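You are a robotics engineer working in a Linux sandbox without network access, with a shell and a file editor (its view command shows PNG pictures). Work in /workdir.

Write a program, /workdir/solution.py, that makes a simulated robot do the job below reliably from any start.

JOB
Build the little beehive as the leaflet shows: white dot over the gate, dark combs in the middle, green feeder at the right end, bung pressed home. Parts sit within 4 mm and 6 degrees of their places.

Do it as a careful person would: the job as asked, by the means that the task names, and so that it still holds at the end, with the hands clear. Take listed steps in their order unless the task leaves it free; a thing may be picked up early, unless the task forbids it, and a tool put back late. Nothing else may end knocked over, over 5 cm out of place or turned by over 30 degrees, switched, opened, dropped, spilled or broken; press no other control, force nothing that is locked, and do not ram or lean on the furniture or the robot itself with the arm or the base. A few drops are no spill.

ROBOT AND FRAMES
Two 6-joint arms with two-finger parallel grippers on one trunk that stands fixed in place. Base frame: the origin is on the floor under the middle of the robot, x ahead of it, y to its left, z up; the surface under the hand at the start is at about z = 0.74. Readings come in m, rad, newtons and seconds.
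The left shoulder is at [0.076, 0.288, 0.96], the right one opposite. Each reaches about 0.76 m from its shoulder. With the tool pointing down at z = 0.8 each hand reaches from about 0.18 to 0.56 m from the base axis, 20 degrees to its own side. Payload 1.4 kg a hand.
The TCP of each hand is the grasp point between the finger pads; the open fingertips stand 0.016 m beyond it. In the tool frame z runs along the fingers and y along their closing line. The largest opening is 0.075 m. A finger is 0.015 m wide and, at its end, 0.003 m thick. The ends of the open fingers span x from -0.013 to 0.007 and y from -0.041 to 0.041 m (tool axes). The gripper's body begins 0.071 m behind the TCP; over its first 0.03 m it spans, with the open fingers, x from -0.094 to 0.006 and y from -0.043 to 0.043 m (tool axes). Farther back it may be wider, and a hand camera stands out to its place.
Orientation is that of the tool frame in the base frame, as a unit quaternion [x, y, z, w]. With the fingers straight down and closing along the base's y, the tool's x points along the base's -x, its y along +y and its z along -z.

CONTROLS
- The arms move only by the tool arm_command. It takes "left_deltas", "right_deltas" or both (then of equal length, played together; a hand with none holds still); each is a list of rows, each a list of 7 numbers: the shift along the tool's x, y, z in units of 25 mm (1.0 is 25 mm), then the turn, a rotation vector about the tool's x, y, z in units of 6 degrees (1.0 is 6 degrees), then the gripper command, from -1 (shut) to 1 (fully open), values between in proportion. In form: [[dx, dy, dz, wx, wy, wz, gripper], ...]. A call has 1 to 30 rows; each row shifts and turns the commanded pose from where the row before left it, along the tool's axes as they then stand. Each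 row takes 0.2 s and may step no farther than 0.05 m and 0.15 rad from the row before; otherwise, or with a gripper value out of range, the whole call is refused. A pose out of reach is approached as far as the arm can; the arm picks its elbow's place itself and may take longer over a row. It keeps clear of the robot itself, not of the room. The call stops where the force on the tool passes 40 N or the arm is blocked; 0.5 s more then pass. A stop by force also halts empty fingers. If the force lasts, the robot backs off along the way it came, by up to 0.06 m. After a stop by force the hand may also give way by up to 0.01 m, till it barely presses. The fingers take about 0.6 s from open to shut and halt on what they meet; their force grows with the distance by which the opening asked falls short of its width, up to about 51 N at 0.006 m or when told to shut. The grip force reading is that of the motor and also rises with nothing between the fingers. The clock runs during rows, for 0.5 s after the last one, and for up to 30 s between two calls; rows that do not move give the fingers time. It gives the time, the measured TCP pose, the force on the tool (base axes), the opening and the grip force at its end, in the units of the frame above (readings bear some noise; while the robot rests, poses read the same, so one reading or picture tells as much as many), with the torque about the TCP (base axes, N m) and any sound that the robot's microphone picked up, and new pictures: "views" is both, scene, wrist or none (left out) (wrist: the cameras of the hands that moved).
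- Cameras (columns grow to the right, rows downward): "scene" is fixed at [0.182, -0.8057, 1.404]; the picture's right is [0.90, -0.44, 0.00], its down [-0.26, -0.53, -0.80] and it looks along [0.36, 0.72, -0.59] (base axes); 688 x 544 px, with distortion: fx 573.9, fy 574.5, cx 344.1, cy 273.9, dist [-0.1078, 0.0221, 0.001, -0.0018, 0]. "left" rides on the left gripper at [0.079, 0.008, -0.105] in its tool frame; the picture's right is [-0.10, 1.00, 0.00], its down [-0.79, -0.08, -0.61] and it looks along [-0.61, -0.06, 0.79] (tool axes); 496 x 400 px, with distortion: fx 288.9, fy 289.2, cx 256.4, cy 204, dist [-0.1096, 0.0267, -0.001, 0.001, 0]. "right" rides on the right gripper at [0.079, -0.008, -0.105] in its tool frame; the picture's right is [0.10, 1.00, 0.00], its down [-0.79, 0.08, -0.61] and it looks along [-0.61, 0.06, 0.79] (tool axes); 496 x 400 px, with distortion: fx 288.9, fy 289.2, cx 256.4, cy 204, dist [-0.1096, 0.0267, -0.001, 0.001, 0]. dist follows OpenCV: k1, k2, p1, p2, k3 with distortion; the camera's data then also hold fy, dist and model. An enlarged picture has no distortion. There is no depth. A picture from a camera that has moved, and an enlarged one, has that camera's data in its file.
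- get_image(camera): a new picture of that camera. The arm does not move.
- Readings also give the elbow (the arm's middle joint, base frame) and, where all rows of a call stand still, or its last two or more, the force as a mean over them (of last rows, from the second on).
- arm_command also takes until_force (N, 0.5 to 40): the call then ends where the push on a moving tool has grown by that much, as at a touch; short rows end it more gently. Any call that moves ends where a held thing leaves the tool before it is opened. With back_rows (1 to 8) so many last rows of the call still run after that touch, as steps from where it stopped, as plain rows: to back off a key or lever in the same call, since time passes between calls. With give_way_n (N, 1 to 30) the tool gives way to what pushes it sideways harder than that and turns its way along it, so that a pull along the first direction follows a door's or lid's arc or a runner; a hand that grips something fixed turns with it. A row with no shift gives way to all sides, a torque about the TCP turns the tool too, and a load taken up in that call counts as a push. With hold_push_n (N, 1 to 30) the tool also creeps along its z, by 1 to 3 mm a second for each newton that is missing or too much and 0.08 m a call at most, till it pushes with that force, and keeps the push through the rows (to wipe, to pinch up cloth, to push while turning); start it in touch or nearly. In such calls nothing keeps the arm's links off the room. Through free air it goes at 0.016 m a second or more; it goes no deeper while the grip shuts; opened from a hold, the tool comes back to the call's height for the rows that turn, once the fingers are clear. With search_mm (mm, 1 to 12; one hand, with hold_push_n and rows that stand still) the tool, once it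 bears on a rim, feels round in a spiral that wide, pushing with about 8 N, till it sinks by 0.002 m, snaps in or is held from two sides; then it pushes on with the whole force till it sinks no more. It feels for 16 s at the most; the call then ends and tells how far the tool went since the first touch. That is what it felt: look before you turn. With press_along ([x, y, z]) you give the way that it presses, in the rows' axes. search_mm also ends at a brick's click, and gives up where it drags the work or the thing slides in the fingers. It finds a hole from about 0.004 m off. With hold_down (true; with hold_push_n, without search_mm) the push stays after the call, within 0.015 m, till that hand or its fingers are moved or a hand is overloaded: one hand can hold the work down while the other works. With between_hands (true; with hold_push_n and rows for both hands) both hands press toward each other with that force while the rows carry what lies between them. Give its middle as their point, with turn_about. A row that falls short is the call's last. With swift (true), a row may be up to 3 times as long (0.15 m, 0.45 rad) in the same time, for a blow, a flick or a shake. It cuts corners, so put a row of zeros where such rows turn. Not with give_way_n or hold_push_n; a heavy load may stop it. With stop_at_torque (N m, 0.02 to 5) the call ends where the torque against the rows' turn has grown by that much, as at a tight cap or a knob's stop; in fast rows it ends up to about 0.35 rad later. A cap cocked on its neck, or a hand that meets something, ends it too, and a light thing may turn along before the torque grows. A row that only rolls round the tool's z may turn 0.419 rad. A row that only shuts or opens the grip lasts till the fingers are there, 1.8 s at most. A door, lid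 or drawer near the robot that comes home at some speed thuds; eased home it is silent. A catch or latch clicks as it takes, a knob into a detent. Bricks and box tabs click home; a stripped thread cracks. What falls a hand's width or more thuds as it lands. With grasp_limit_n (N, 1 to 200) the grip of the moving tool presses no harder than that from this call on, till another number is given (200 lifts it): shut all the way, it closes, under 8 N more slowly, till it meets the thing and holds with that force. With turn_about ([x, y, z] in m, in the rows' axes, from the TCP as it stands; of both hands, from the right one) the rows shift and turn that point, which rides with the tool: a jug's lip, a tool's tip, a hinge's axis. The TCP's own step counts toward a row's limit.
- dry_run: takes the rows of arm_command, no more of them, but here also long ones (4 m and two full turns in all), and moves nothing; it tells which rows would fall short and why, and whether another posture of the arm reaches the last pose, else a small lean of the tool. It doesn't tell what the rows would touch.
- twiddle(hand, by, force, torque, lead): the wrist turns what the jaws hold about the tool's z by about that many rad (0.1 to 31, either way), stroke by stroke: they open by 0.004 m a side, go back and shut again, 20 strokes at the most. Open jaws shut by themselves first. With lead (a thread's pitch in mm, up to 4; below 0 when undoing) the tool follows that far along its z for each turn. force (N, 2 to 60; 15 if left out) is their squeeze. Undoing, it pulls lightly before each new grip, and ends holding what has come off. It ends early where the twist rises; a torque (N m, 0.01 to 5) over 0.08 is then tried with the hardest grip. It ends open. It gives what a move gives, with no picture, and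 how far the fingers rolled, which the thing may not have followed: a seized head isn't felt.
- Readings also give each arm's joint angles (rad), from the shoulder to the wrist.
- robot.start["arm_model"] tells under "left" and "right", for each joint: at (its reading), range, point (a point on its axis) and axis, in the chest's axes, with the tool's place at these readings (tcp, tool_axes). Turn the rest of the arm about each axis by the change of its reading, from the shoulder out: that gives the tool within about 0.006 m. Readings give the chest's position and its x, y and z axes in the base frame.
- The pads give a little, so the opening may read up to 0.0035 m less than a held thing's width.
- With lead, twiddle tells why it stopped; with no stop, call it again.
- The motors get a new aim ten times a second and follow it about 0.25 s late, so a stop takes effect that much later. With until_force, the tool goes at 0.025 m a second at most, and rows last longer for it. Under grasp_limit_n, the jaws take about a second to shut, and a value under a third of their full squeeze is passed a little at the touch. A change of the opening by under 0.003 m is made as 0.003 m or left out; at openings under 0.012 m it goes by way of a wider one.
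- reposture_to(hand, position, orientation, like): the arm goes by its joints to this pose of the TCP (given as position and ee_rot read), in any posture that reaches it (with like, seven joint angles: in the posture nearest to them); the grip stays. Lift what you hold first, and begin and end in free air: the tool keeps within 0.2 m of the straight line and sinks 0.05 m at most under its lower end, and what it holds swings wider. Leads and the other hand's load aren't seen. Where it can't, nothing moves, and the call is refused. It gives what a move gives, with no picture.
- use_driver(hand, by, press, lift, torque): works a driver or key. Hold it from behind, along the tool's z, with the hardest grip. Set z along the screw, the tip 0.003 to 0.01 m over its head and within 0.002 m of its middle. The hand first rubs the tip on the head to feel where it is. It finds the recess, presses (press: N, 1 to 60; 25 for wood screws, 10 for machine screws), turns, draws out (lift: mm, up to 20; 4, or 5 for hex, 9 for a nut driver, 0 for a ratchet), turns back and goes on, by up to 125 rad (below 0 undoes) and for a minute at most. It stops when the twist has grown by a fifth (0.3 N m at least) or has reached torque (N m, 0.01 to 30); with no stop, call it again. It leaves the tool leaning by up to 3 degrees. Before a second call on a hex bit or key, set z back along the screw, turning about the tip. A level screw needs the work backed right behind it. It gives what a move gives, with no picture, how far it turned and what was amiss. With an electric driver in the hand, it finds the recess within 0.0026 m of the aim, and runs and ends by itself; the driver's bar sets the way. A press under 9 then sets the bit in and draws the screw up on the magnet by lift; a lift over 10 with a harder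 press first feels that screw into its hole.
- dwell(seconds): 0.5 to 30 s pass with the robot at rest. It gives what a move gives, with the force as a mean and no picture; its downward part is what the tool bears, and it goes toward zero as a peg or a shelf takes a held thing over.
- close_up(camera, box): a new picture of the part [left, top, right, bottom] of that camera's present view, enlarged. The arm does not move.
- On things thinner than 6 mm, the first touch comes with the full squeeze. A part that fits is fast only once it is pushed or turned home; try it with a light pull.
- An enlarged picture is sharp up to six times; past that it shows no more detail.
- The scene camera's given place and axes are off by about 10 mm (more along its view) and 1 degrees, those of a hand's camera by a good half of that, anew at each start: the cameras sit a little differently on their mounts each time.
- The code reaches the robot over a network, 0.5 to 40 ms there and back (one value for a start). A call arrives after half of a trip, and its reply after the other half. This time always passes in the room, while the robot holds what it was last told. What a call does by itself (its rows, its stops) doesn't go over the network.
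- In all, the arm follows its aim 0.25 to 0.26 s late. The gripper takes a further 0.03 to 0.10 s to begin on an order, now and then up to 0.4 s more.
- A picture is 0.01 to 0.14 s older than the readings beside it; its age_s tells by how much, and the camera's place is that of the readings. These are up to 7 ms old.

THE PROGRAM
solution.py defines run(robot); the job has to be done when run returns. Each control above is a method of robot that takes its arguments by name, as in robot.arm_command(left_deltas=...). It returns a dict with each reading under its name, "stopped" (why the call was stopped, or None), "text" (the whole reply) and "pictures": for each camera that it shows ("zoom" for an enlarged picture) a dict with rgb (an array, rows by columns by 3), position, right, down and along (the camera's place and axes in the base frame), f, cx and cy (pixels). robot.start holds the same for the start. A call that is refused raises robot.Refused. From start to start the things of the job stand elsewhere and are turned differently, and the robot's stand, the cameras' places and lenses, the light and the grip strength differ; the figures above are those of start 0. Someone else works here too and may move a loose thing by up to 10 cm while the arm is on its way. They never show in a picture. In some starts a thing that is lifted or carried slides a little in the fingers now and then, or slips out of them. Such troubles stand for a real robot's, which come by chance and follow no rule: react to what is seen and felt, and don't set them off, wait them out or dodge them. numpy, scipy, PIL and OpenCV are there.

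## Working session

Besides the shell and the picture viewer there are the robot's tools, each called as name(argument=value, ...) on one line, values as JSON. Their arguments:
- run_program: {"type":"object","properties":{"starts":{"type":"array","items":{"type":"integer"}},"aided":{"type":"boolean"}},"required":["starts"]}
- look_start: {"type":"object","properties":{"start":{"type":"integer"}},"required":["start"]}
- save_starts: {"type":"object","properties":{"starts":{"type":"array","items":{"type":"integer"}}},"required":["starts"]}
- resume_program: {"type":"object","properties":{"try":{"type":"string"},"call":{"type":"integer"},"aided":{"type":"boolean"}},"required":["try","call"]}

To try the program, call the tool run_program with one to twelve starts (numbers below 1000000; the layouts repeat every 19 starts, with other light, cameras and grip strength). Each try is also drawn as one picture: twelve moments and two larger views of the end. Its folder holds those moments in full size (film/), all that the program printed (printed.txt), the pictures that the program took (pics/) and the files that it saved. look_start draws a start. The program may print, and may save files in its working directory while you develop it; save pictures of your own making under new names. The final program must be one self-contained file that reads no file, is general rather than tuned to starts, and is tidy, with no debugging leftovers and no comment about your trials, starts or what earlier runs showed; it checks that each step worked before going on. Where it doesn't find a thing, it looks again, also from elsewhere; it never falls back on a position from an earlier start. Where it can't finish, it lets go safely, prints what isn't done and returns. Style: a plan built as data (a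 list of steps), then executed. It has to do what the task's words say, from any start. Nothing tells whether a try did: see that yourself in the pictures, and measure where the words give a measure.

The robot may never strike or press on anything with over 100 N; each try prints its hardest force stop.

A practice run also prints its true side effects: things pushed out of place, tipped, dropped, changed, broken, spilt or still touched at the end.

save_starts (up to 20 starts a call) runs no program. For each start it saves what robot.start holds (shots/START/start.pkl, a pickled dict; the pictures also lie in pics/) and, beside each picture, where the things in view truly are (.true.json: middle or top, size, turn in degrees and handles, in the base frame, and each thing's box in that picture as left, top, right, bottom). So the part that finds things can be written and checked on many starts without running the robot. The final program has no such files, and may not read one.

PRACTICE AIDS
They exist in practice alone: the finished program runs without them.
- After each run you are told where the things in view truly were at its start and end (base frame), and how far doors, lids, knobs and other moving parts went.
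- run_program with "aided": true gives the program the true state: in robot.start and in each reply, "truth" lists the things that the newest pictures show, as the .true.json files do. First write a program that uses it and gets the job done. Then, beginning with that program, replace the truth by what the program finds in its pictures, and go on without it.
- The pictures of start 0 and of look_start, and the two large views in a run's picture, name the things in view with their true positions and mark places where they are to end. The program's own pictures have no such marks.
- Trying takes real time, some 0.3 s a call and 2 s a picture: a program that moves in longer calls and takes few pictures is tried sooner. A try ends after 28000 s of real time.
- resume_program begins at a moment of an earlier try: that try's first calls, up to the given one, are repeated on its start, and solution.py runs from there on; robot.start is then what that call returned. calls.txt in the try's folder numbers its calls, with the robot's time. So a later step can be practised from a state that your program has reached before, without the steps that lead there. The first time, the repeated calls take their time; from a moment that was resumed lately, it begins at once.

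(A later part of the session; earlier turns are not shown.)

```bash
cd /workdir; ls; ls dev; wc -l dev/*.py; ls runs
```

```text
dev
lay.py
pics
runs
shots
solution.py
start0
__pycache__
dv.py
fitkin.py
lab.py
meas.py
models0.py
modfit.py
old_see.py
s1_kin.py
s2_shape.py
s3_see.py
s4_arm.py
sheet.py
t1.py
t10.py
t11.py
t12.py
t2.py
t3.py
t4.py
t5.py
t6.py
t7.py
t8.py
t9.py
xlib.py
   37 dev/dv.py
   27 dev/fitkin.py
   86 dev/lab.py
   15 dev/meas.py
   61 dev/models0.py
   61 dev/modfit.py
  285 dev/old_see.py
  170 dev/s1_kin.py
  152 dev/s2_shape.py
  365 dev/s3_see.py
  165 dev/s4_arm.py
   14 dev/sheet.py
   10 dev/t1.py
   23 dev/t10.py
   15 dev/t11.py
   16 dev/t12.py
   17 dev/t2.py
    7 dev/t3.py
   13 dev/t4.py
   53 dev/t5.py
   14 dev/t6.py
   26 dev/t7.py
   16 dev/t8.py
   20 dev/t9.py
   60 dev/xlib.py
 1728 total
002_start0
003_start0
004_start10
005_start10
006_start1
006_start11
007_start12
007_start4
008_start4
009_start9
```

```bash
cd /workdir/dev; cat s1_kin.py s2_shape.py
```

```text
import math

import cv2
import numpy as np
from scipy.spatial.transform import Rotation

# ---------------------------------------------------------------- geometry

UP = np.array([0.0, 0.0, 1.0])


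def rot(v):
    return cv2.Rodrigues(np.asarray(v, float).reshape(3, 1))[0]


def rotvec(R):
    return Rotation.from_matrix(R).as_rotvec()


def rx(a):
    return rot([a, 0, 0])


def ry(a):
    return rot([0, a, 0])


def rz(a):
    return rot([0, 0, a])


def pose(p=(0, 0, 0), R=None):
    T = np.eye(4)
    T[:3, 3] = p
    if R is not None:
        T[:3, :3] = R
    return T


def flat(x, y, z, yaw):
    return pose((x, y, z), rz(yaw))


def inv(T):
    R = T[:3, :3].T
    return pose(-R @ T[:3, 3], R)


def apply(T, P):
    return np.asarray(P, float) @ T[:3, :3].T + T[:3, 3]


def shifted(T, d):
    return pose(T[:3, 3] + np.asarray(d, float), T[:3, :3])


def yaw_of(T):
    return math.atan2(T[1, 0] - T[0, 1], T[0, 0] + T[1, 1])


def tilt_of(T):
    return math.acos(min(1.0, max(-1.0, T[2, 2])))


def wrap(a, period=2 * math.pi):
    return (a + period / 2) % period - period / 2


def unit(v):
    v = np.asarray(v, float)
    return v / (np.linalg.norm(v, axis=-1, keepdims=True) + 1e-12)


def gap(A, B):
    """Distance and angle between two poses."""
    return np.linalg.norm(A[:3, 3] - B[:3, 3]), np.linalg.norm(rotvec(A[:3, :3].T @ B[:3, :3]))


def nudge(d):
    return pose(d[:3], rot(d[3:]))


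def twist(A, B):
    """The shift and turn, in the axes of one pose, that lead to another."""
    D = inv(A) @ B
    return np.r_[D[:3, 3], rotvec(D[:3, :3])]


def adjoint(T):
    R = T[:3, :3]
    return np.block([[R, np.cross(T[:3, 3], R.T).T], [0 * R, R]])


def blend(A, B, t):
    R = A[:3, :3] @ rot(t * rotvec(A[:3, :3].T @ B[:3, :3]))
    return pose(A[:3, 3] + t * (B[:3, 3] - A[:3, 3]), R)


# ---------------------------------------------------------------- arm kinematics

SIDE = {"left": 1.0, "right": -1.0}
OTHER = {"left": "right", "right": "left"}
UPPER, FORE, BEND, WRIST, HIP = 0.264, 0.2523, 0.24, 0.0744, 0.02
LIMBS = ((UPPER, 45), (FORE, 45), (WRIST, 38))
TCP = np.array([0.044, 0.0, 0.1658])
LOW = np.array([-2.5, -1.53, 0.24, -1.535, -1.535, -2.059])
HIGH = np.array([2.5, 2.05, 3.05, 1.535, 1.535, 2.059])


def shoulder(hand):
    return np.array([0.06, 0.3 * SIDE[hand], 0.96])


def joints_of(hand, angles):
    """The six moving joints, with the same signs for both arms."""
    s, q = -SIDE[hand], angles
    return np.array([s * q[0], q[1], q[3], q[4], s * (q[5] - math.pi / 2), s * q[6]])


def chain(hand, q):
    """For joint angles (..., 6): the tool pose, and a point on each joint's axis with the axis itself."""
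    q = np.asarray(q, float)
    c, s = np.cos(q)[..., None], np.sin(q)[..., None]
    out = c[..., 0, :] * [1, 0, 0] + s[..., 0, :] * [0, 1, 0]
    across = np.cross(UP, out)
    points = [shoulder(hand) + 0 * out, shoulder(hand) + HIP * out]
    for length, a in ((UPPER, q[..., 1:2]), (FORE, q[..., 1:2] + q[..., 2:3] - BEND), (WRIST, q[..., 1:4].sum(-1)[..., None])):
        along = np.sin(a) * out + np.cos(a) * UP
        points.append(points[-1] + length * along)
    hinge = np.cross(across, along)
    y, z = c[..., 4, :] * across + s[..., 4, :] * along, c[..., 4, :] * along - s[..., 4, :] * across
    T = np.zeros(q.shape[:-1] + (4, 4))
    T[..., :3, :3] = np.stack([c[..., 5, :] * hinge + s[..., 5, :] * y, c[..., 5, :] * y - s[..., 5, :] * hinge, z], -1)
    T[..., :3, 3], T[..., 3, 3] = points[-1] + T[..., :3, :3] @ TCP, 1.0
    return T, np.stack(points + points[-1:], -2), np.stack([UP + 0 * out, across, across, across, hinge, z], -2)


def fk(hand, q):
    return chain(hand, q)[0]


def jacobian(hand, q):
    T, points, axes = chain(hand, q)
    return np.vstack([np.cross(axes, T[:3, 3] - points).T, axes.T])


def ik(hand, T, offset=0.0):
    """Joint readings for tool poses (..., 4, 4), and their least margin to a limit in rad."""
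    R = T[..., :3, :3]
    w = T[..., :3, 3] - R @ TCP - shoulder(hand)
    q0 = np.arctan2(w[..., 1], w[..., 0])
    c, s = np.cos(q0)[..., None], np.sin(q0)[..., None]
    out, across, up = c * R[..., 0, :] + s * R[..., 1, :], c * R[..., 1, :] - s * R[..., 0, :], R[..., 2, :]
    pitch = np.arctan2(out[..., 2], up[..., 2]) % (2 * math.pi)
    q4 = -np.arcsin(np.clip(across[..., 2], -1, 1))
    q5 = np.arctan2(across[..., 0], across[..., 1])
    r = np.hypot(w[..., 0], w[..., 1]) - HIP - WRIST * np.sin(pitch)
    z = w[..., 2] - WRIST * np.cos(pitch)
    cosine = (r * r + z * z - UPPER ** 2 - FORE ** 2) / (2 * UPPER * FORE)
    bend = np.arccos(np.clip(cosine, -1, 1))
    q1 = np.arctan2(r, z) - np.arctan2(FORE * np.sin(bend), UPPER + FORE * np.cos(bend))
    q = np.stack([q0, q1, bend + BEND, pitch - q1 - bend - BEND, q4, q5], -1) - offset
    margin = np.minimum(q - LOW, HIGH - q)
    margin[..., 2] = 0.6 * margin[..., 2] - 2 * np.maximum(cosine - 1, 0)
    return q, margin.min(-1)


def tool_axes(heading, lean=0.0, side=0.0):
    """Fingers down and leaning towards the heading; the camera trails behind."""
    return rz(heading) @ ry(math.pi - lean) @ rx(side)
from s1_kin import *  #dev
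from scipy.spatial import ConvexHull

# ---------------------------------------------------------------- solid models (mm)

ANY, TABLE, PINE, BLUE, YELLOW, RED, GREEN, DARK, TEAK, WHITE, BLACK, WAX, CORK = range(13)


def block(x, y, z, stuff):
    return np.array([[i, j, k] for i in x for j in y for k in z], float), stuff


def prism(axis, span, outline, stuff):
    """A convex outline in the other two axes, drawn out along the given one."""
    return np.array([np.insert(np.array(p, float), axis, s) for s in span for p in outline]), stuff


def circle(radius, n=24):
    a = 2 * math.pi * np.arange(n + 1) / n
    return radius * np.c_[np.cos(a), np.sin(a)]


def mirrored(solids, axis):
    flip = np.where(np.arange(3) == axis, -1.0, 1.0)
    return solids + [(v * flip, stuff) for v, stuff in solids]


class Shape:
    """A union of convex solids: can be hit by rays, and knows points along its edges."""

    def __init__(self, solids, spacing=0.0015):
        self.verts = np.vstack([v for v, _ in solids]) / 1000
        planes, owner, edges, first = [], [], [], 0
        for index, (v, _) in enumerate(solids):
            v = v / 1000
            faces = ConvexHull(v).equations
            faces = faces[np.unique(np.round(faces, 5) + 0.0, axis=0, return_index=True)[1]]
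            on = np.abs(v @ faces[:, :3].T + faces[:, 3]) < 1e-7
            for i, j in zip(*np.nonzero(np.triu(on.astype(int) @ on.T.astype(int), 1) >= 2)):
                a, b = np.nonzero(on[i] & on[j])[0][:2]
                edges.append((first + i, first + j, len(owner) + a, len(owner) + b))
            planes.append(faces)
            owner += [index] * len(faces)
            first += len(v)
        self.planes, self.owner = np.vstack(planes), np.array(owner)
        self.starts = np.nonzero(np.diff(self.owner, prepend=-1))[0]
        self.stuff = np.array([stuff for _, stuff in solids])
        self.lo, self.hi = self.verts.min(0), self.verts.max(0)
        self.centre, self.radius = (self.lo + self.hi) / 2, np.linalg.norm(self.hi - self.lo) / 2
        self.corners = block(*zip(self.lo, self.hi), ANY)[0]
        self.edges = np.array(edges)
        start = self.verts[self.edges[:, 0]]
        along = self.verts[self.edges[:, 1]] - start
        count = np.maximum(1, (np.linalg.norm(along, axis=1) / spacing).astype(int))
        edge = np.repeat(np.arange(len(edges)), count)
        part = np.concatenate([(np.arange(n) + 0.5) / n for n in count])
        points = start[edge] + part[:, None] * along[edge]
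        normals = self.planes[self.edges[edge, 2:], :3]
        keep = self.depth(points + 5e-5 * normals.sum(1)) > 0
        self.edge, self.part, self.points = edge[keep], part[keep], points[keep]
        self.normals, self.tangent = normals[keep], unit(along)[self.edge]
        self.to_end = (np.minimum(part, 1 - part) * np.linalg.norm(along, axis=1)[edge])[keep]
        self.spacing = spacing

    def depth(self, P):
        """Roughly the distance of points from the shape; negative inside."""
        d = P @ self.planes[:, :3].T + self.planes[:, 3]
        return np.maximum.reduceat(d, self.starts, axis=1).min(1)

    def hit(self, origin, rays):
        """Distance along each ray and the index of the face that it meets first."""
        a = (self.planes[:, :3] @ origin + self.planes[:, 3]).astype(np.float32)
        b = (rays @ self.planes[:, :3].T).astype(np.float32)
        t = -a / np.where(np.abs(b) < 1e-9, 1e-9, b)
        entering = np.where(b <= -1e-9, t, -9.0)
        enter = np.maximum.reduceat(entering, self.starts, axis=1)
        leave = np.minimum.reduceat(np.where(b > -1e-9, t, 9.0), self.starts, axis=1)
        enter[(enter > leave) | (enter < 0)] = np.inf
        solid = enter.argmin(1)
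        face = np.where(self.owner == solid[:, None], entering, -99.0).argmax(1)
        return enter[np.arange(len(rays)), solid], face


def floor_shape():
    side = prism(1, (-33, 67), [(119.4, 16), (130.2, 16), (130.2, 28), (122.4, 28), (119.4, 23)], PINE)
    back = prism(0, (-90, 90), [(91.3, 16), (102, 16), (102, 28), (94.3, 28), (91.3, 23)], PINE)
    post = [block((36.2, 43.6), (-78.5, -57.5), (16, 36), PINE)]
    for s in (-1, 1):
        cheek = [(4.7, 16), (10.5, 16), (10.5, 36), (6.2, 36), (4.7, 34)]
        post.append(prism(0, (24.2, 36.2), [(-68 + s * y, z) for y, z in cheek], PINE))
    return Shape([block((-131, 131), (-103, 103), (0, 16), PINE), back] + mirrored([side] + post, 0))


def box_shape():
    walls = [block((-104, 104), (67, 73), (0, 110), BLUE), block((-104, 104), (-73, -67), (10, 110), BLUE)]
    walls += mirrored([block((104, 118), (-73, 73), (0, 110), BLUE), block((24.5, 104), (-73, -67), (0, 10), BLUE)], 0)
    teeth = [prism(1, (59, 67), [(x - 7.4, 97), (x + 7.4, 97), (x + 7.4, 107), (x + 4.5, 110), (x - 4.5, 110),
                                 (x - 7.4, 107)], PINE) for x in range(-68, 69, 34)]
    teeth += mirrored([prism(1, (59, 67), [(94.6, 97), (104, 97), (104, 110), (97.5, 110), (94.6, 107)], PINE)], 0)
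    ledges = [block((-104, 104), (59, 67), (0, 97), PINE), block((-104, 104), (-67, -59), (10, 97), PINE)]
    dot = prism(1, (-73.3, -72), circle(20.3)[:-1] + [0, 65.4], WHITE)
    return Shape(walls + ledges + mirrored(teeth, 1) + [dot])


def frame_shape(wood, filling, half):
    bars = [block((-9, 9), (-66, 66), (85, 97), wood), block((-7, 7), (-48, 48), (0, 7), wood)]
    return Shape(bars + mirrored([block((-7, 7), (48, 55), (0, 85), wood)], 1)
                 + [block((-half, half), (-48, 48), (7, 85), filling)])


def crown_shape():
    outer, inner = circle(26.2), circle(18)
    collar = [prism(2, (8, 24), [outer[k], outer[k + 1], inner[k + 1], inner[k]], PINE) for k in range(24)]
    return Shape([block((-118, 118), (-73, 73), (0, 8), PINE), prism(2, (7, 8.1), inner[:-1], ANY)] + collar)


def roof_shape():
    return Shape([block((-130.5, 130.5), (-85.5, 85.5), (0, 65), YELLOW), block((-49, 49), (-10, 10), (65, 90), DARK)])


def bung_shape():
    return Shape([prism(2, (0, 14), circle(16)[:-1], CORK), prism(2, (14, 30), circle(19)[:-1], DARK)], 0.001)


def gate_shape():
    return Shape([block((-35, 35), (-4, 4), (10, 38), RED)] + mirrored([block((12, 35), (-4, 4), (0, 10), RED)], 0), 0.001)


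def holder_shape():
    return Shape([block((-40, 40), (-22, 22), (0, 6), TEAK)] + mirrored([block((-40, 40), (5.5, 22), (6, 16), TEAK)], 1))


def rack_shape():
    rail = [block((-125, 125), (58.5, 70), (70, 94), TEAK)]
    rail += [block((max(x - 10, -125), min(x + 10, 125)), (58.5, 70), (94, 98), TEAK) for x in range(-123, 124, 41)]
    return Shape(mirrored([block((125, 133), (-70, 70), (0, 96), TEAK)], 0) + mirrored(rail, 1))


def finger_shape(sign):
    cuts = [(16, -5.2, 6.9, 0, 2.8), (-12.3, -25.9, 8.3, 0, 6.6), (-49.7, -64.5, 8.9, 3.7, 21.6), (-66, -80, 9, 4.5, 23)]
    rings = [block((x0, x1), (sign * y0, sign * y1), (z,), BLACK)[0] for z, x0, x1, y0, y1 in cuts]
    return Shape([(np.vstack(rings[k:k + 2]), BLACK) for k in range(3)], 0.001)


def palm_shape():
    """The gripper's body and wrist motor, and the camera on its stalk."""
    return Shape([block((-94, 8), (-62, 62), (-100, -63), BLACK), block((-80, -10), (-34, 34), (-200, -100), BLACK),
                  block((-10, 70), (-14, 14), (-135, -112), BLACK), block((80, 105), (-22, 22), (-135, -106), BLACK)], 0.02)


def link_shape(length, half):
    return Shape([block((-half, half), (-half, half), (-half, 1000 * length + half), ANY)], 0.02)
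```

```bash
cd /workdir/dev; cat s3_see.py
```

```text
from s2_shape import *  #dev

# ---------------------------------------------------------------- pictures


class Body:
    """Something with a pose (a part, a piece of the robot, a camera), riding on its parent if it has one."""

    def __init__(self, name, shape=None, local=None, parent=None):
        self.name, self.shape, self.local, self.parent = name, shape, local, parent

    @property
    def T(self):
        return self.local if self.parent is None else self.parent.T @ self.local

    @T.setter
    def T(self, T):
        self.local = T if self.parent is None else inv(self.parent.T) @ T

    def attach(self, parent):
        T = self.T
        self.parent = parent
        self.T = T

    def line(self):
        return [self] + ([] if self.parent is None else self.parent.line())

    def link(self):
        """How the pose follows from the body's share of the filter's state."""
        return np.eye(6)

    def correct(self, change, found):
        self.local = self.local @ nudge(change) if found is None else found


class View:
    """One picture, and the camera that took it."""

    def __init__(self, picture, camera):
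        self.camera = camera
        self.rgb = np.ascontiguousarray(picture["rgb"][..., :3])
        self.size = np.array(self.rgb.shape[1::-1])
        self.f = np.array([picture["f"], picture.get("fy", picture["f"])])
        self.c = np.array([picture["cx"], picture["cy"]])
        self.dist = np.array(picture.get("dist", np.zeros(5)), float)
        self.soft = cv2.GaussianBlur(self.rgb.astype(np.float32), (0, 0), 0.7)

    def project(self, P):
        """Pixels and depths of points in the room."""
        Q = apply(inv(self.camera.T), P)
        z = np.maximum(Q[..., 2], 1e-3)
        x, y = np.clip(Q[..., 0] / z, -9, 9), np.clip(Q[..., 1] / z, -9, 9)
        k1, k2, p1, p2 = self.dist[:4]
        r = x * x + y * y
        k = 1 + k1 * r + k2 * r * r
        u = x * k + 2 * p1 * x * y + p2 * (r + 2 * x * x)
        v = y * k + 2 * p2 * x * y + p1 * (r + 2 * y * y)
        return np.stack([u, v], -1) * self.f + self.c, Q[..., 2]

    def rays(self, uv):
        xy = (np.asarray(uv, float) - self.c) / self.f
        xy = cv2.undistortPoints(xy.reshape(-1, 1, 2), np.eye(3), self.dist).reshape(-1, 2)
        return unit(np.c_[xy, np.ones(len(xy))]) @ self.camera.T[:3, :3].T

    def inside(self, uv, border=2):
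        return ((uv >= border) & (uv <= self.size - 1 - border)).all(-1)


# Per material: bounds of log(red/green), log(blue/green) and the brightest channel; usual brightness.
PALETTE = {
    ANY: (-9, 9, -9, 9, 0, 255, 130), TABLE: (0.02, 0.28, -0.32, -0.06, 25, 225, 130),
    PINE: (0.0, 0.34, -0.58, -0.16, 45, 255, 200), BLUE: (-0.65, -0.22, 0.10, 0.5, 20, 255, 170),
    YELLOW: (0.0, 0.32, -1.2, -0.45, 40, 255, 180), RED: (0.7, 1.8, -0.35, 0.15, 40, 255, 100),
    GREEN: (-0.85, -0.2, -0.7, -0.15, 5, 230, 125), DARK: (0.2, 0.62, -0.55, -0.08, 5, 135, 60),
    TEAK: (0.28, 0.62, -0.52, -0.26, 30, 220, 115), WHITE: (-0.08, 0.08, -0.08, 0.08, 110, 255, 250),
    BLACK: (-0.16, 0.08, -0.1, 0.18, 0, 115, 50), WAX: (0.03, 0.45, -1.05, -0.42, 15, 255, 140),
    CORK: (0.1, 0.45, -0.7, -0.25, 30, 230, 130)}
BOUNDS = np.array([PALETTE[k][:6] for k in range(len(PALETTE))], np.float32)
ALBEDO = np.array([PALETTE[k][6] for k in range(len(PALETTE))], np.float32)


def tones(colour):
    c = np.log(colour + 12)
    return c[..., 0] - c[..., 1], c[..., 2] - c[..., 1], colour.max(-1)


def suits(tone, stuff):
    """How well colours suit a material, from 0 to 1."""
    bounds, off = BOUNDS[stuff], 0.0
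    for k, slack in enumerate((0.07, 0.07, 25.0)):
        off = off + (np.maximum(np.maximum(bounds[..., 2 * k] - tone[k], tone[k] - bounds[..., 2 * k + 1]), 0) / slack) ** 2
    return np.exp(-off)


def sample(image, uv):
    """Bilinear lookup at pixels of shape (n, m, 2)."""
    uv = uv.astype(np.float32)
    return cv2.remap(image, uv[..., 0], uv[..., 1], cv2.INTER_LINEAR, borderMode=cv2.BORDER_REPLICATE)


def cast(origin, rays, bodies, own=None):
    """Distance, material, normal and body of what each ray meets first; ties go to `own`."""
    n = len(rays)
    best, stuff, normal, who = np.full(n, np.inf), np.full(n, ANY), np.tile(UP, (n, 1)), np.full(n, -1)
    for index, body in enumerate(bodies):
        shape, R = body.shape, body.T[:3, :3]
        o, d = (origin - body.T[:3, 3]) @ R, rays @ R
        with np.errstate(divide="ignore", invalid="ignore"):
            a, b = (shape.lo - 1e-4 - o) / d, (shape.hi + 1e-4 - o) / d
        near = np.nonzero(np.maximum(np.minimum(a, b).max(1), 0) < np.maximum(a, b).min(1))[0]
        if len(near):
            t, face = shape.hit(o, d[near])
            t = t + (0.0 if own is None or body is own else 0.003)
            first = t < best[near]
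            near, face = near[first], face[first]
            best[near], stuff[near], who[near] = t[first], shape.stuff[shape.owner[face]], index
            normal[near] = shape.planes[face, :3] @ R.T
    return best, stuff, normal, who


class Edges:
    """Points on the edges of a body that a view should show, with what lies on either side."""

    def __init__(self, view, body, bodies, pitch=6.0, most=450):
        self.view, self.body = view, body
        shape, R, eye = body.shape, body.T[:3, :3], view.camera.T[:3, 3]
        P = apply(body.T, shape.points)
        facing = np.einsum("nij,nj->ni", shape.normals, (eye - P) @ R) > 0
        smooth = (shape.normals[:, 0] * shape.normals[:, 1]).sum(1) > 0.9
        uv, z = view.project(P)
        i = np.nonzero(facing.any(1) & ~(smooth & facing.all(1)) & (z > 0.02) & view.inside(uv, 4))[0]
        step = view.project(P[i] + 1e-4 * shape.tangent[i] @ R.T)[0] - uv[i]
        pixels = np.linalg.norm(step, axis=1) * 1e4
        density = np.minimum(pixels * shape.spacing / pitch, 1.0) * (shape.to_end[i] * pixels > 1.5)
        density *= min(1.0, 2.0 * most / max(density.sum(), 1))
        chosen = np.diff(np.floor(np.cumsum(density) + 0.5), prepend=0) > 0
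        i, tangent = i[chosen], unit(step[chosen])
        normal = np.c_[tangent[:, 1], -tangent[:, 0]]
        ray = P[i] - eye
        reach = np.linalg.norm(ray, axis=1)
        aside = 4e-5 * unit(np.cross(shape.tangent[i] @ R.T, ray))
        aside *= np.sign(((view.project(P[i] + aside)[0] - uv[i]) * normal).sum(1))[:, None]
        t, stuff, face, who = (a.reshape(2, len(i), *a.shape[1:]) for a in
                               cast(eye, unit(np.vstack([ray - aside, ray + aside])), bodies, body))
        on = np.abs(t - reach) < 0.0008
        real = (stuff[0] != stuff[1]) | ((face[0] * face[1]).sum(1) < 0.9) | ~on.all(0)
        seen = on.any(0) & (t.min(0) > reach - 0.0008) & real
        self.index, self.normal, self.uv = i[seen], normal[seen], uv[i[seen]]
        self.points = shape.points[self.index]
        self.stuff, self.face, self.crease = stuff[:, seen], face[:, seen], on.all(0)[seen]
        self.length = (shape.spacing / density[chosen])[seen]
        self.count = len(self.index)

    def match(self, span, keep=5):
        """Finds the likeliest picture edges along each point's normal."""
        view = self.view
        s = np.arange(-span - 3, span + 4)
        line = self.uv[:, None] + s[None, :, None] * self.normal[:, None]
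        along = 1.5 * np.c_[-self.normal[:, 1], self.normal[:, 0]][:, None]
        colour = (sample(view.soft, line - along) + sample(view.soft, line) + sample(view.soft, line + along)) / 3
        slope = np.linalg.norm(colour[:, 2:] - colour[:, :-2], axis=2)
        before, middle, after = slope[:, 1:-3], slope[:, 2:-2], slope[:, 3:-1]
        behind, ahead = (colour[:, :-6] + colour[:, 1:-5]) / 2, (colour[:, 6:] + colour[:, 5:-1]) / 2
        contrast = middle / (np.linalg.norm(colour[:, 3:-3], axis=2) + 40)
        score = contrast ** 2 / (contrast ** 2 + 0.05 ** 2)
        score *= (middle >= before) & (middle > after) & view.inside(line[:, 3:-3], 1)
        score *= self.likeness(behind, ahead)
        place = s[3:-3] + 0.5 * (before - after) / np.minimum(before - 2 * middle + after, -1e-6)
        order = np.argsort(-score, axis=1)[:, :keep]
        self.score = np.take_along_axis(score, order, 1)
        self.place = np.where(self.score > 0, np.take_along_axis(place, order, 1), 0.0)

    def likeness(self, behind, ahead):
        """How well the colours on the two sides suit what should lie there."""
        sides = (tones(behind), tones(ahead))
        own = [suits(sides[k], self.stuff[k][:, None]) for k in (0, 1)]
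        result = np.ones(behind.shape[:2])
        for k in (0, 1):
            other = self.stuff[1 - k]
            same = suits(sides[k], other[:, None]) * (~np.isin(other, (ANY, PINE, TABLE)))[:, None]
            result *= np.where((self.stuff[k] == ANY)[:, None], 1 - 0.8 * same, 0.12 + 0.88 * own[k])
        light = np.log(ALBEDO[self.stuff] * (0.7 + 0.3 * np.clip(self.face[..., 2], 0, 1)))
        expected = np.where((self.stuff == ANY).any(0), 0.0, light[1] - light[0])[:, None]
        wrong = (np.abs(expected) > 0.22) & (expected * (ahead.sum(2) - behind.sum(2)) < 0)
        return result * np.where(wrong, 0.15, 1.0)

    def offsets(self):
        """How far each point has moved along its normal since it was matched."""
        uv = self.view.project(apply(self.body.T, self.points))[0]
        return ((uv - self.uv) * self.normal).sum(1)

    def pull(self, sigma):
        """Miss of each point in pixels and its weight, blending the candidates within sigma."""
        miss = self.place - self.offsets()[:, None]
        w = self.score * np.exp(-0.5 * (miss / sigma) ** 2)
        total = w.sum(1)
        return (w * miss).sum(1) / (total + 1e-9), total / (total + 0.15)

    def gradient(self):
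        """Pixels along the normal per metre that each point moves in the room, and the points."""
        P = apply(self.body.T, self.points)
        uv = self.view.project(P[:, None] + 1e-5 * np.vstack([np.zeros(3), np.eye(3)]))[0]
        return ((uv[:, 1:] - uv[:, :1]) * self.normal[:, None]).sum(2) * 1e5, P


def spread(mm, deg):
    """Covariance of a pose in its own axes, from standard deviations."""
    return np.diag(np.r_[np.broadcast_to(mm, 3) / 1000, np.radians(np.broadcast_to(deg, 3))] ** 2)


class Fit:
    """Moves free bodies till the edges of the shown ones lie on the edges in the pictures."""

    def __init__(self, views, shown, bodies, free, cov):
        self.views, self.shown, self.bodies, self.free = views, shown, bodies, free
        self.start = [body.local.copy() for body in free]
        self.root = np.linalg.cholesky(cov + 1e-12 * np.eye(len(cov)))
        self.u, self.H, self.edges = np.zeros(len(cov)), np.eye(len(cov)), []

    def place(self, u):
        """Sets the free bodies to a deviation from their start, counted in standard deviations."""
        self.u = u
        for body, start, d in zip(self.free, self.start, (self.root @ u).reshape(-1, 6)):
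            body.local = start @ nudge(d)

    def collect(self, share, least):
        """Matches edges anew, searching that share of the doubt about each body's place in each picture."""
        self.edges = []
        for view in self.views:
            for body in self.shown:
                edges = Edges(view, body, self.bodies)
                if edges.count >= 3:
                    edges.A, edges.scale = self.slopes(edges)
                    doubt = np.percentile(np.linalg.norm(edges.A, axis=1), 75)
                    edges.span = int(max(least, share * min(2.6 * doubt, 56)))
                    edges.match(edges.span)
                    self.edges.append(edges)

    def slopes(self, edges):
        """Pixels along each normal per standard deviation of the free bodies, and per metre."""
        g, P = edges.gradient()
        J = np.zeros((edges.count, 6 * len(self.free)))
        riding, looking = edges.body.line(), edges.view.camera.line()
        for k, body in enumerate(self.free):
            sign = (body in riding) - (body in looking)
            if sign:
                T = body.T
                J[:, 6 * k:6 * k + 6] = sign * np.c_[g @ T[:3, :3], np.cross(P - T[:3, 3], g) @ T[:3, :3]]
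        return J @ self.root, np.linalg.norm(g, axis=1)

    def vote(self, rng):
        """Tries many places within the doubt and goes to the one that explains the most edges."""
        A, place, score = (np.vstack([getattr(e, name) for e in self.edges]) for name in ("A", "place", "score"))
        span = np.concatenate([np.full(e.count, e.span) for e in self.edges])
        weight = np.concatenate([np.where(e.stuff[0] != e.stuff[1], 1.0, 0.5) for e in self.edges])
        pick = rng.permutation(len(A))[:500]
        A, place, score, span, weight = A[pick], place[pick], score[pick], span[pick], weight[pick]
        _, size, ways = np.linalg.svd(A, full_matrices=False)
        ways = ways[size > 8][:14]
        if not len(ways):
            return
        A = A @ ways.T

        def rate(U, sigma):
            miss = (place - (U @ A.T)[..., None]).astype(np.float32)
            w = score * np.exp(-0.5 * (miss / sigma[:, None]) ** 2)
            return w.max(2) @ weight - 0.7 * (U * U).sum(1), miss, w

        U = rng.normal(size=(900, len(ways))) * np.linspace(0, 1.4, 900)[:, None]
        U = U[np.argsort(-rate(U, np.maximum(2.0, 0.15 * span))[0])[:30]]
        for share in (0.25, 0.2, 0.15, 0.12, 0.09, 0.07, 0.05, 0.03):
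            sigma = np.maximum(1.5, share * span)
            _, miss, w = rate(U, sigma)
            total = w.sum(2)
            miss, w = (w * miss).sum(2) / (total + 1e-9), total / (total + 0.15) * weight / sigma ** 2
            H = (A.T * w[:, None]) @ A + np.eye(len(ways))
            U = U + np.linalg.solve(H, ((w * miss) @ A - U)[..., None])[..., 0]
        self.place(U[rate(U, np.full(len(A), 1.5))[0].argmax()] @ ways)

    def step(self, share):
        """One Gauss-Newton step; candidates count within that share of the searched span."""
        H, b = np.eye(len(self.u)), -self.u
        for edges in self.edges:
            sigma = max(1.0, share * edges.span)
            miss, w = edges.pull(sigma)
            w = w * np.minimum(1.0, edges.length / 0.012) / (0.7 * sigma ** 2 + (0.0004 * edges.scale) ** 2)
            H = H + edges.A.T @ (edges.A * w[:, None])
            b = b + edges.A.T @ (w * miss)
        self.H = H
        self.place(self.u + np.linalg.solve(H, b))

    def run(self):
        self.collect(1.0, 5)
        if self.edges:
            self.vote(np.random.default_rng(0))
            for share, least, shares in ((0.25, 5, (0.4, 0.3, 0.2, 0.15)), (0.0, 4, (0.3, 0.2, 0.2, 0.2))):
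                self.collect(share, least)
                for each in shares:
                    self.step(each)
        return self

    def undo(self):
        self.place(0 * self.u)

    def quality(self, body=None, view=None):
        """The share of the expected outline that was found, and how many points were expected."""
        found = total = 0.0
        for edges in self.edges:
            if body in (None, edges.body) and view in (None, edges.view):
                near = np.abs(edges.place - edges.offsets()[:, None]) < 1.2 + 0.0005 * edges.scale[:, None]
                clear = edges.stuff[0] != edges.stuff[1]
                found += np.minimum(1.0, 2 * (edges.score * near).max(1))[clear].sum()
                total += clear.sum()
        return found / max(total, 1.0), int(total)


class Belief:
    """A Kalman filter over all that is only roughly known: parts, cameras and the errors of the arms."""

    def __init__(self):
        self.P, self.slots = np.zeros((0, 0)), {}

    def reset(self, body, cov):
        if body not in self.slots:
            self.slots[body] = slice(len(self.P), len(self.P) + len(cov))
            self.P = np.pad(self.P, (0, len(cov)))
        self.fade(body, np.zeros(len(cov)), cov)

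    def fade(self, body, keep, cov):
        """Keeps a share of each of a body's errors and adds new doubt."""
        s = self.slots[body]
        self.P[s] *= np.reshape(keep, (-1, 1))
        self.P[:, s] *= keep
        self.P[s, s] += cov

    def links(self, bodies):
        """How the poses of these bodies follow from the filter's state."""
        G = np.zeros((6 * len(bodies), len(self.P)))
        for k, body in enumerate(bodies):
            G[6 * k:6 * k + 6, self.slots[body]] = body.link()
        return G

    def fit(self, views, shown, bodies):
        involved = [b for body in shown + [view.camera for view in views] for b in body.line()]
        free = [body for body in self.slots if body in involved]
        G = self.links(free)
        return Fit(views, shown, bodies, free, G @ self.P @ G.T).run()

    def absorb(self, fit):
        found = [body.local for body in fit.free]
        fit_u = fit.u
        fit.undo()
        K = np.linalg.solve(fit.root, self.links(fit.free) @ self.P).T
        change = K @ fit_u
        self.P = self.P - K @ (np.eye(len(fit_u)) - np.linalg.inv(fit.H)) @ K.T
        self.P = (self.P + self.P.T) / 2
        for body, s in self.slots.items():
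            body.correct(change[s], found[fit.free.index(body)] if body in fit.free else None)
        fit.u = fit_u

    def doubt(self, body, other):
        """Standard deviations of a body's pose as seen from another, in its own axes."""
        free = [b for b in self.slots if (b in body.line()) != (b in other.line())]
        J = np.hstack([(1 if b in body.line() else -1) * adjoint(inv(body.T) @ b.T) for b in free]) @ self.links(free)
        return np.sqrt(np.diag(J @ self.P @ J.T))
```

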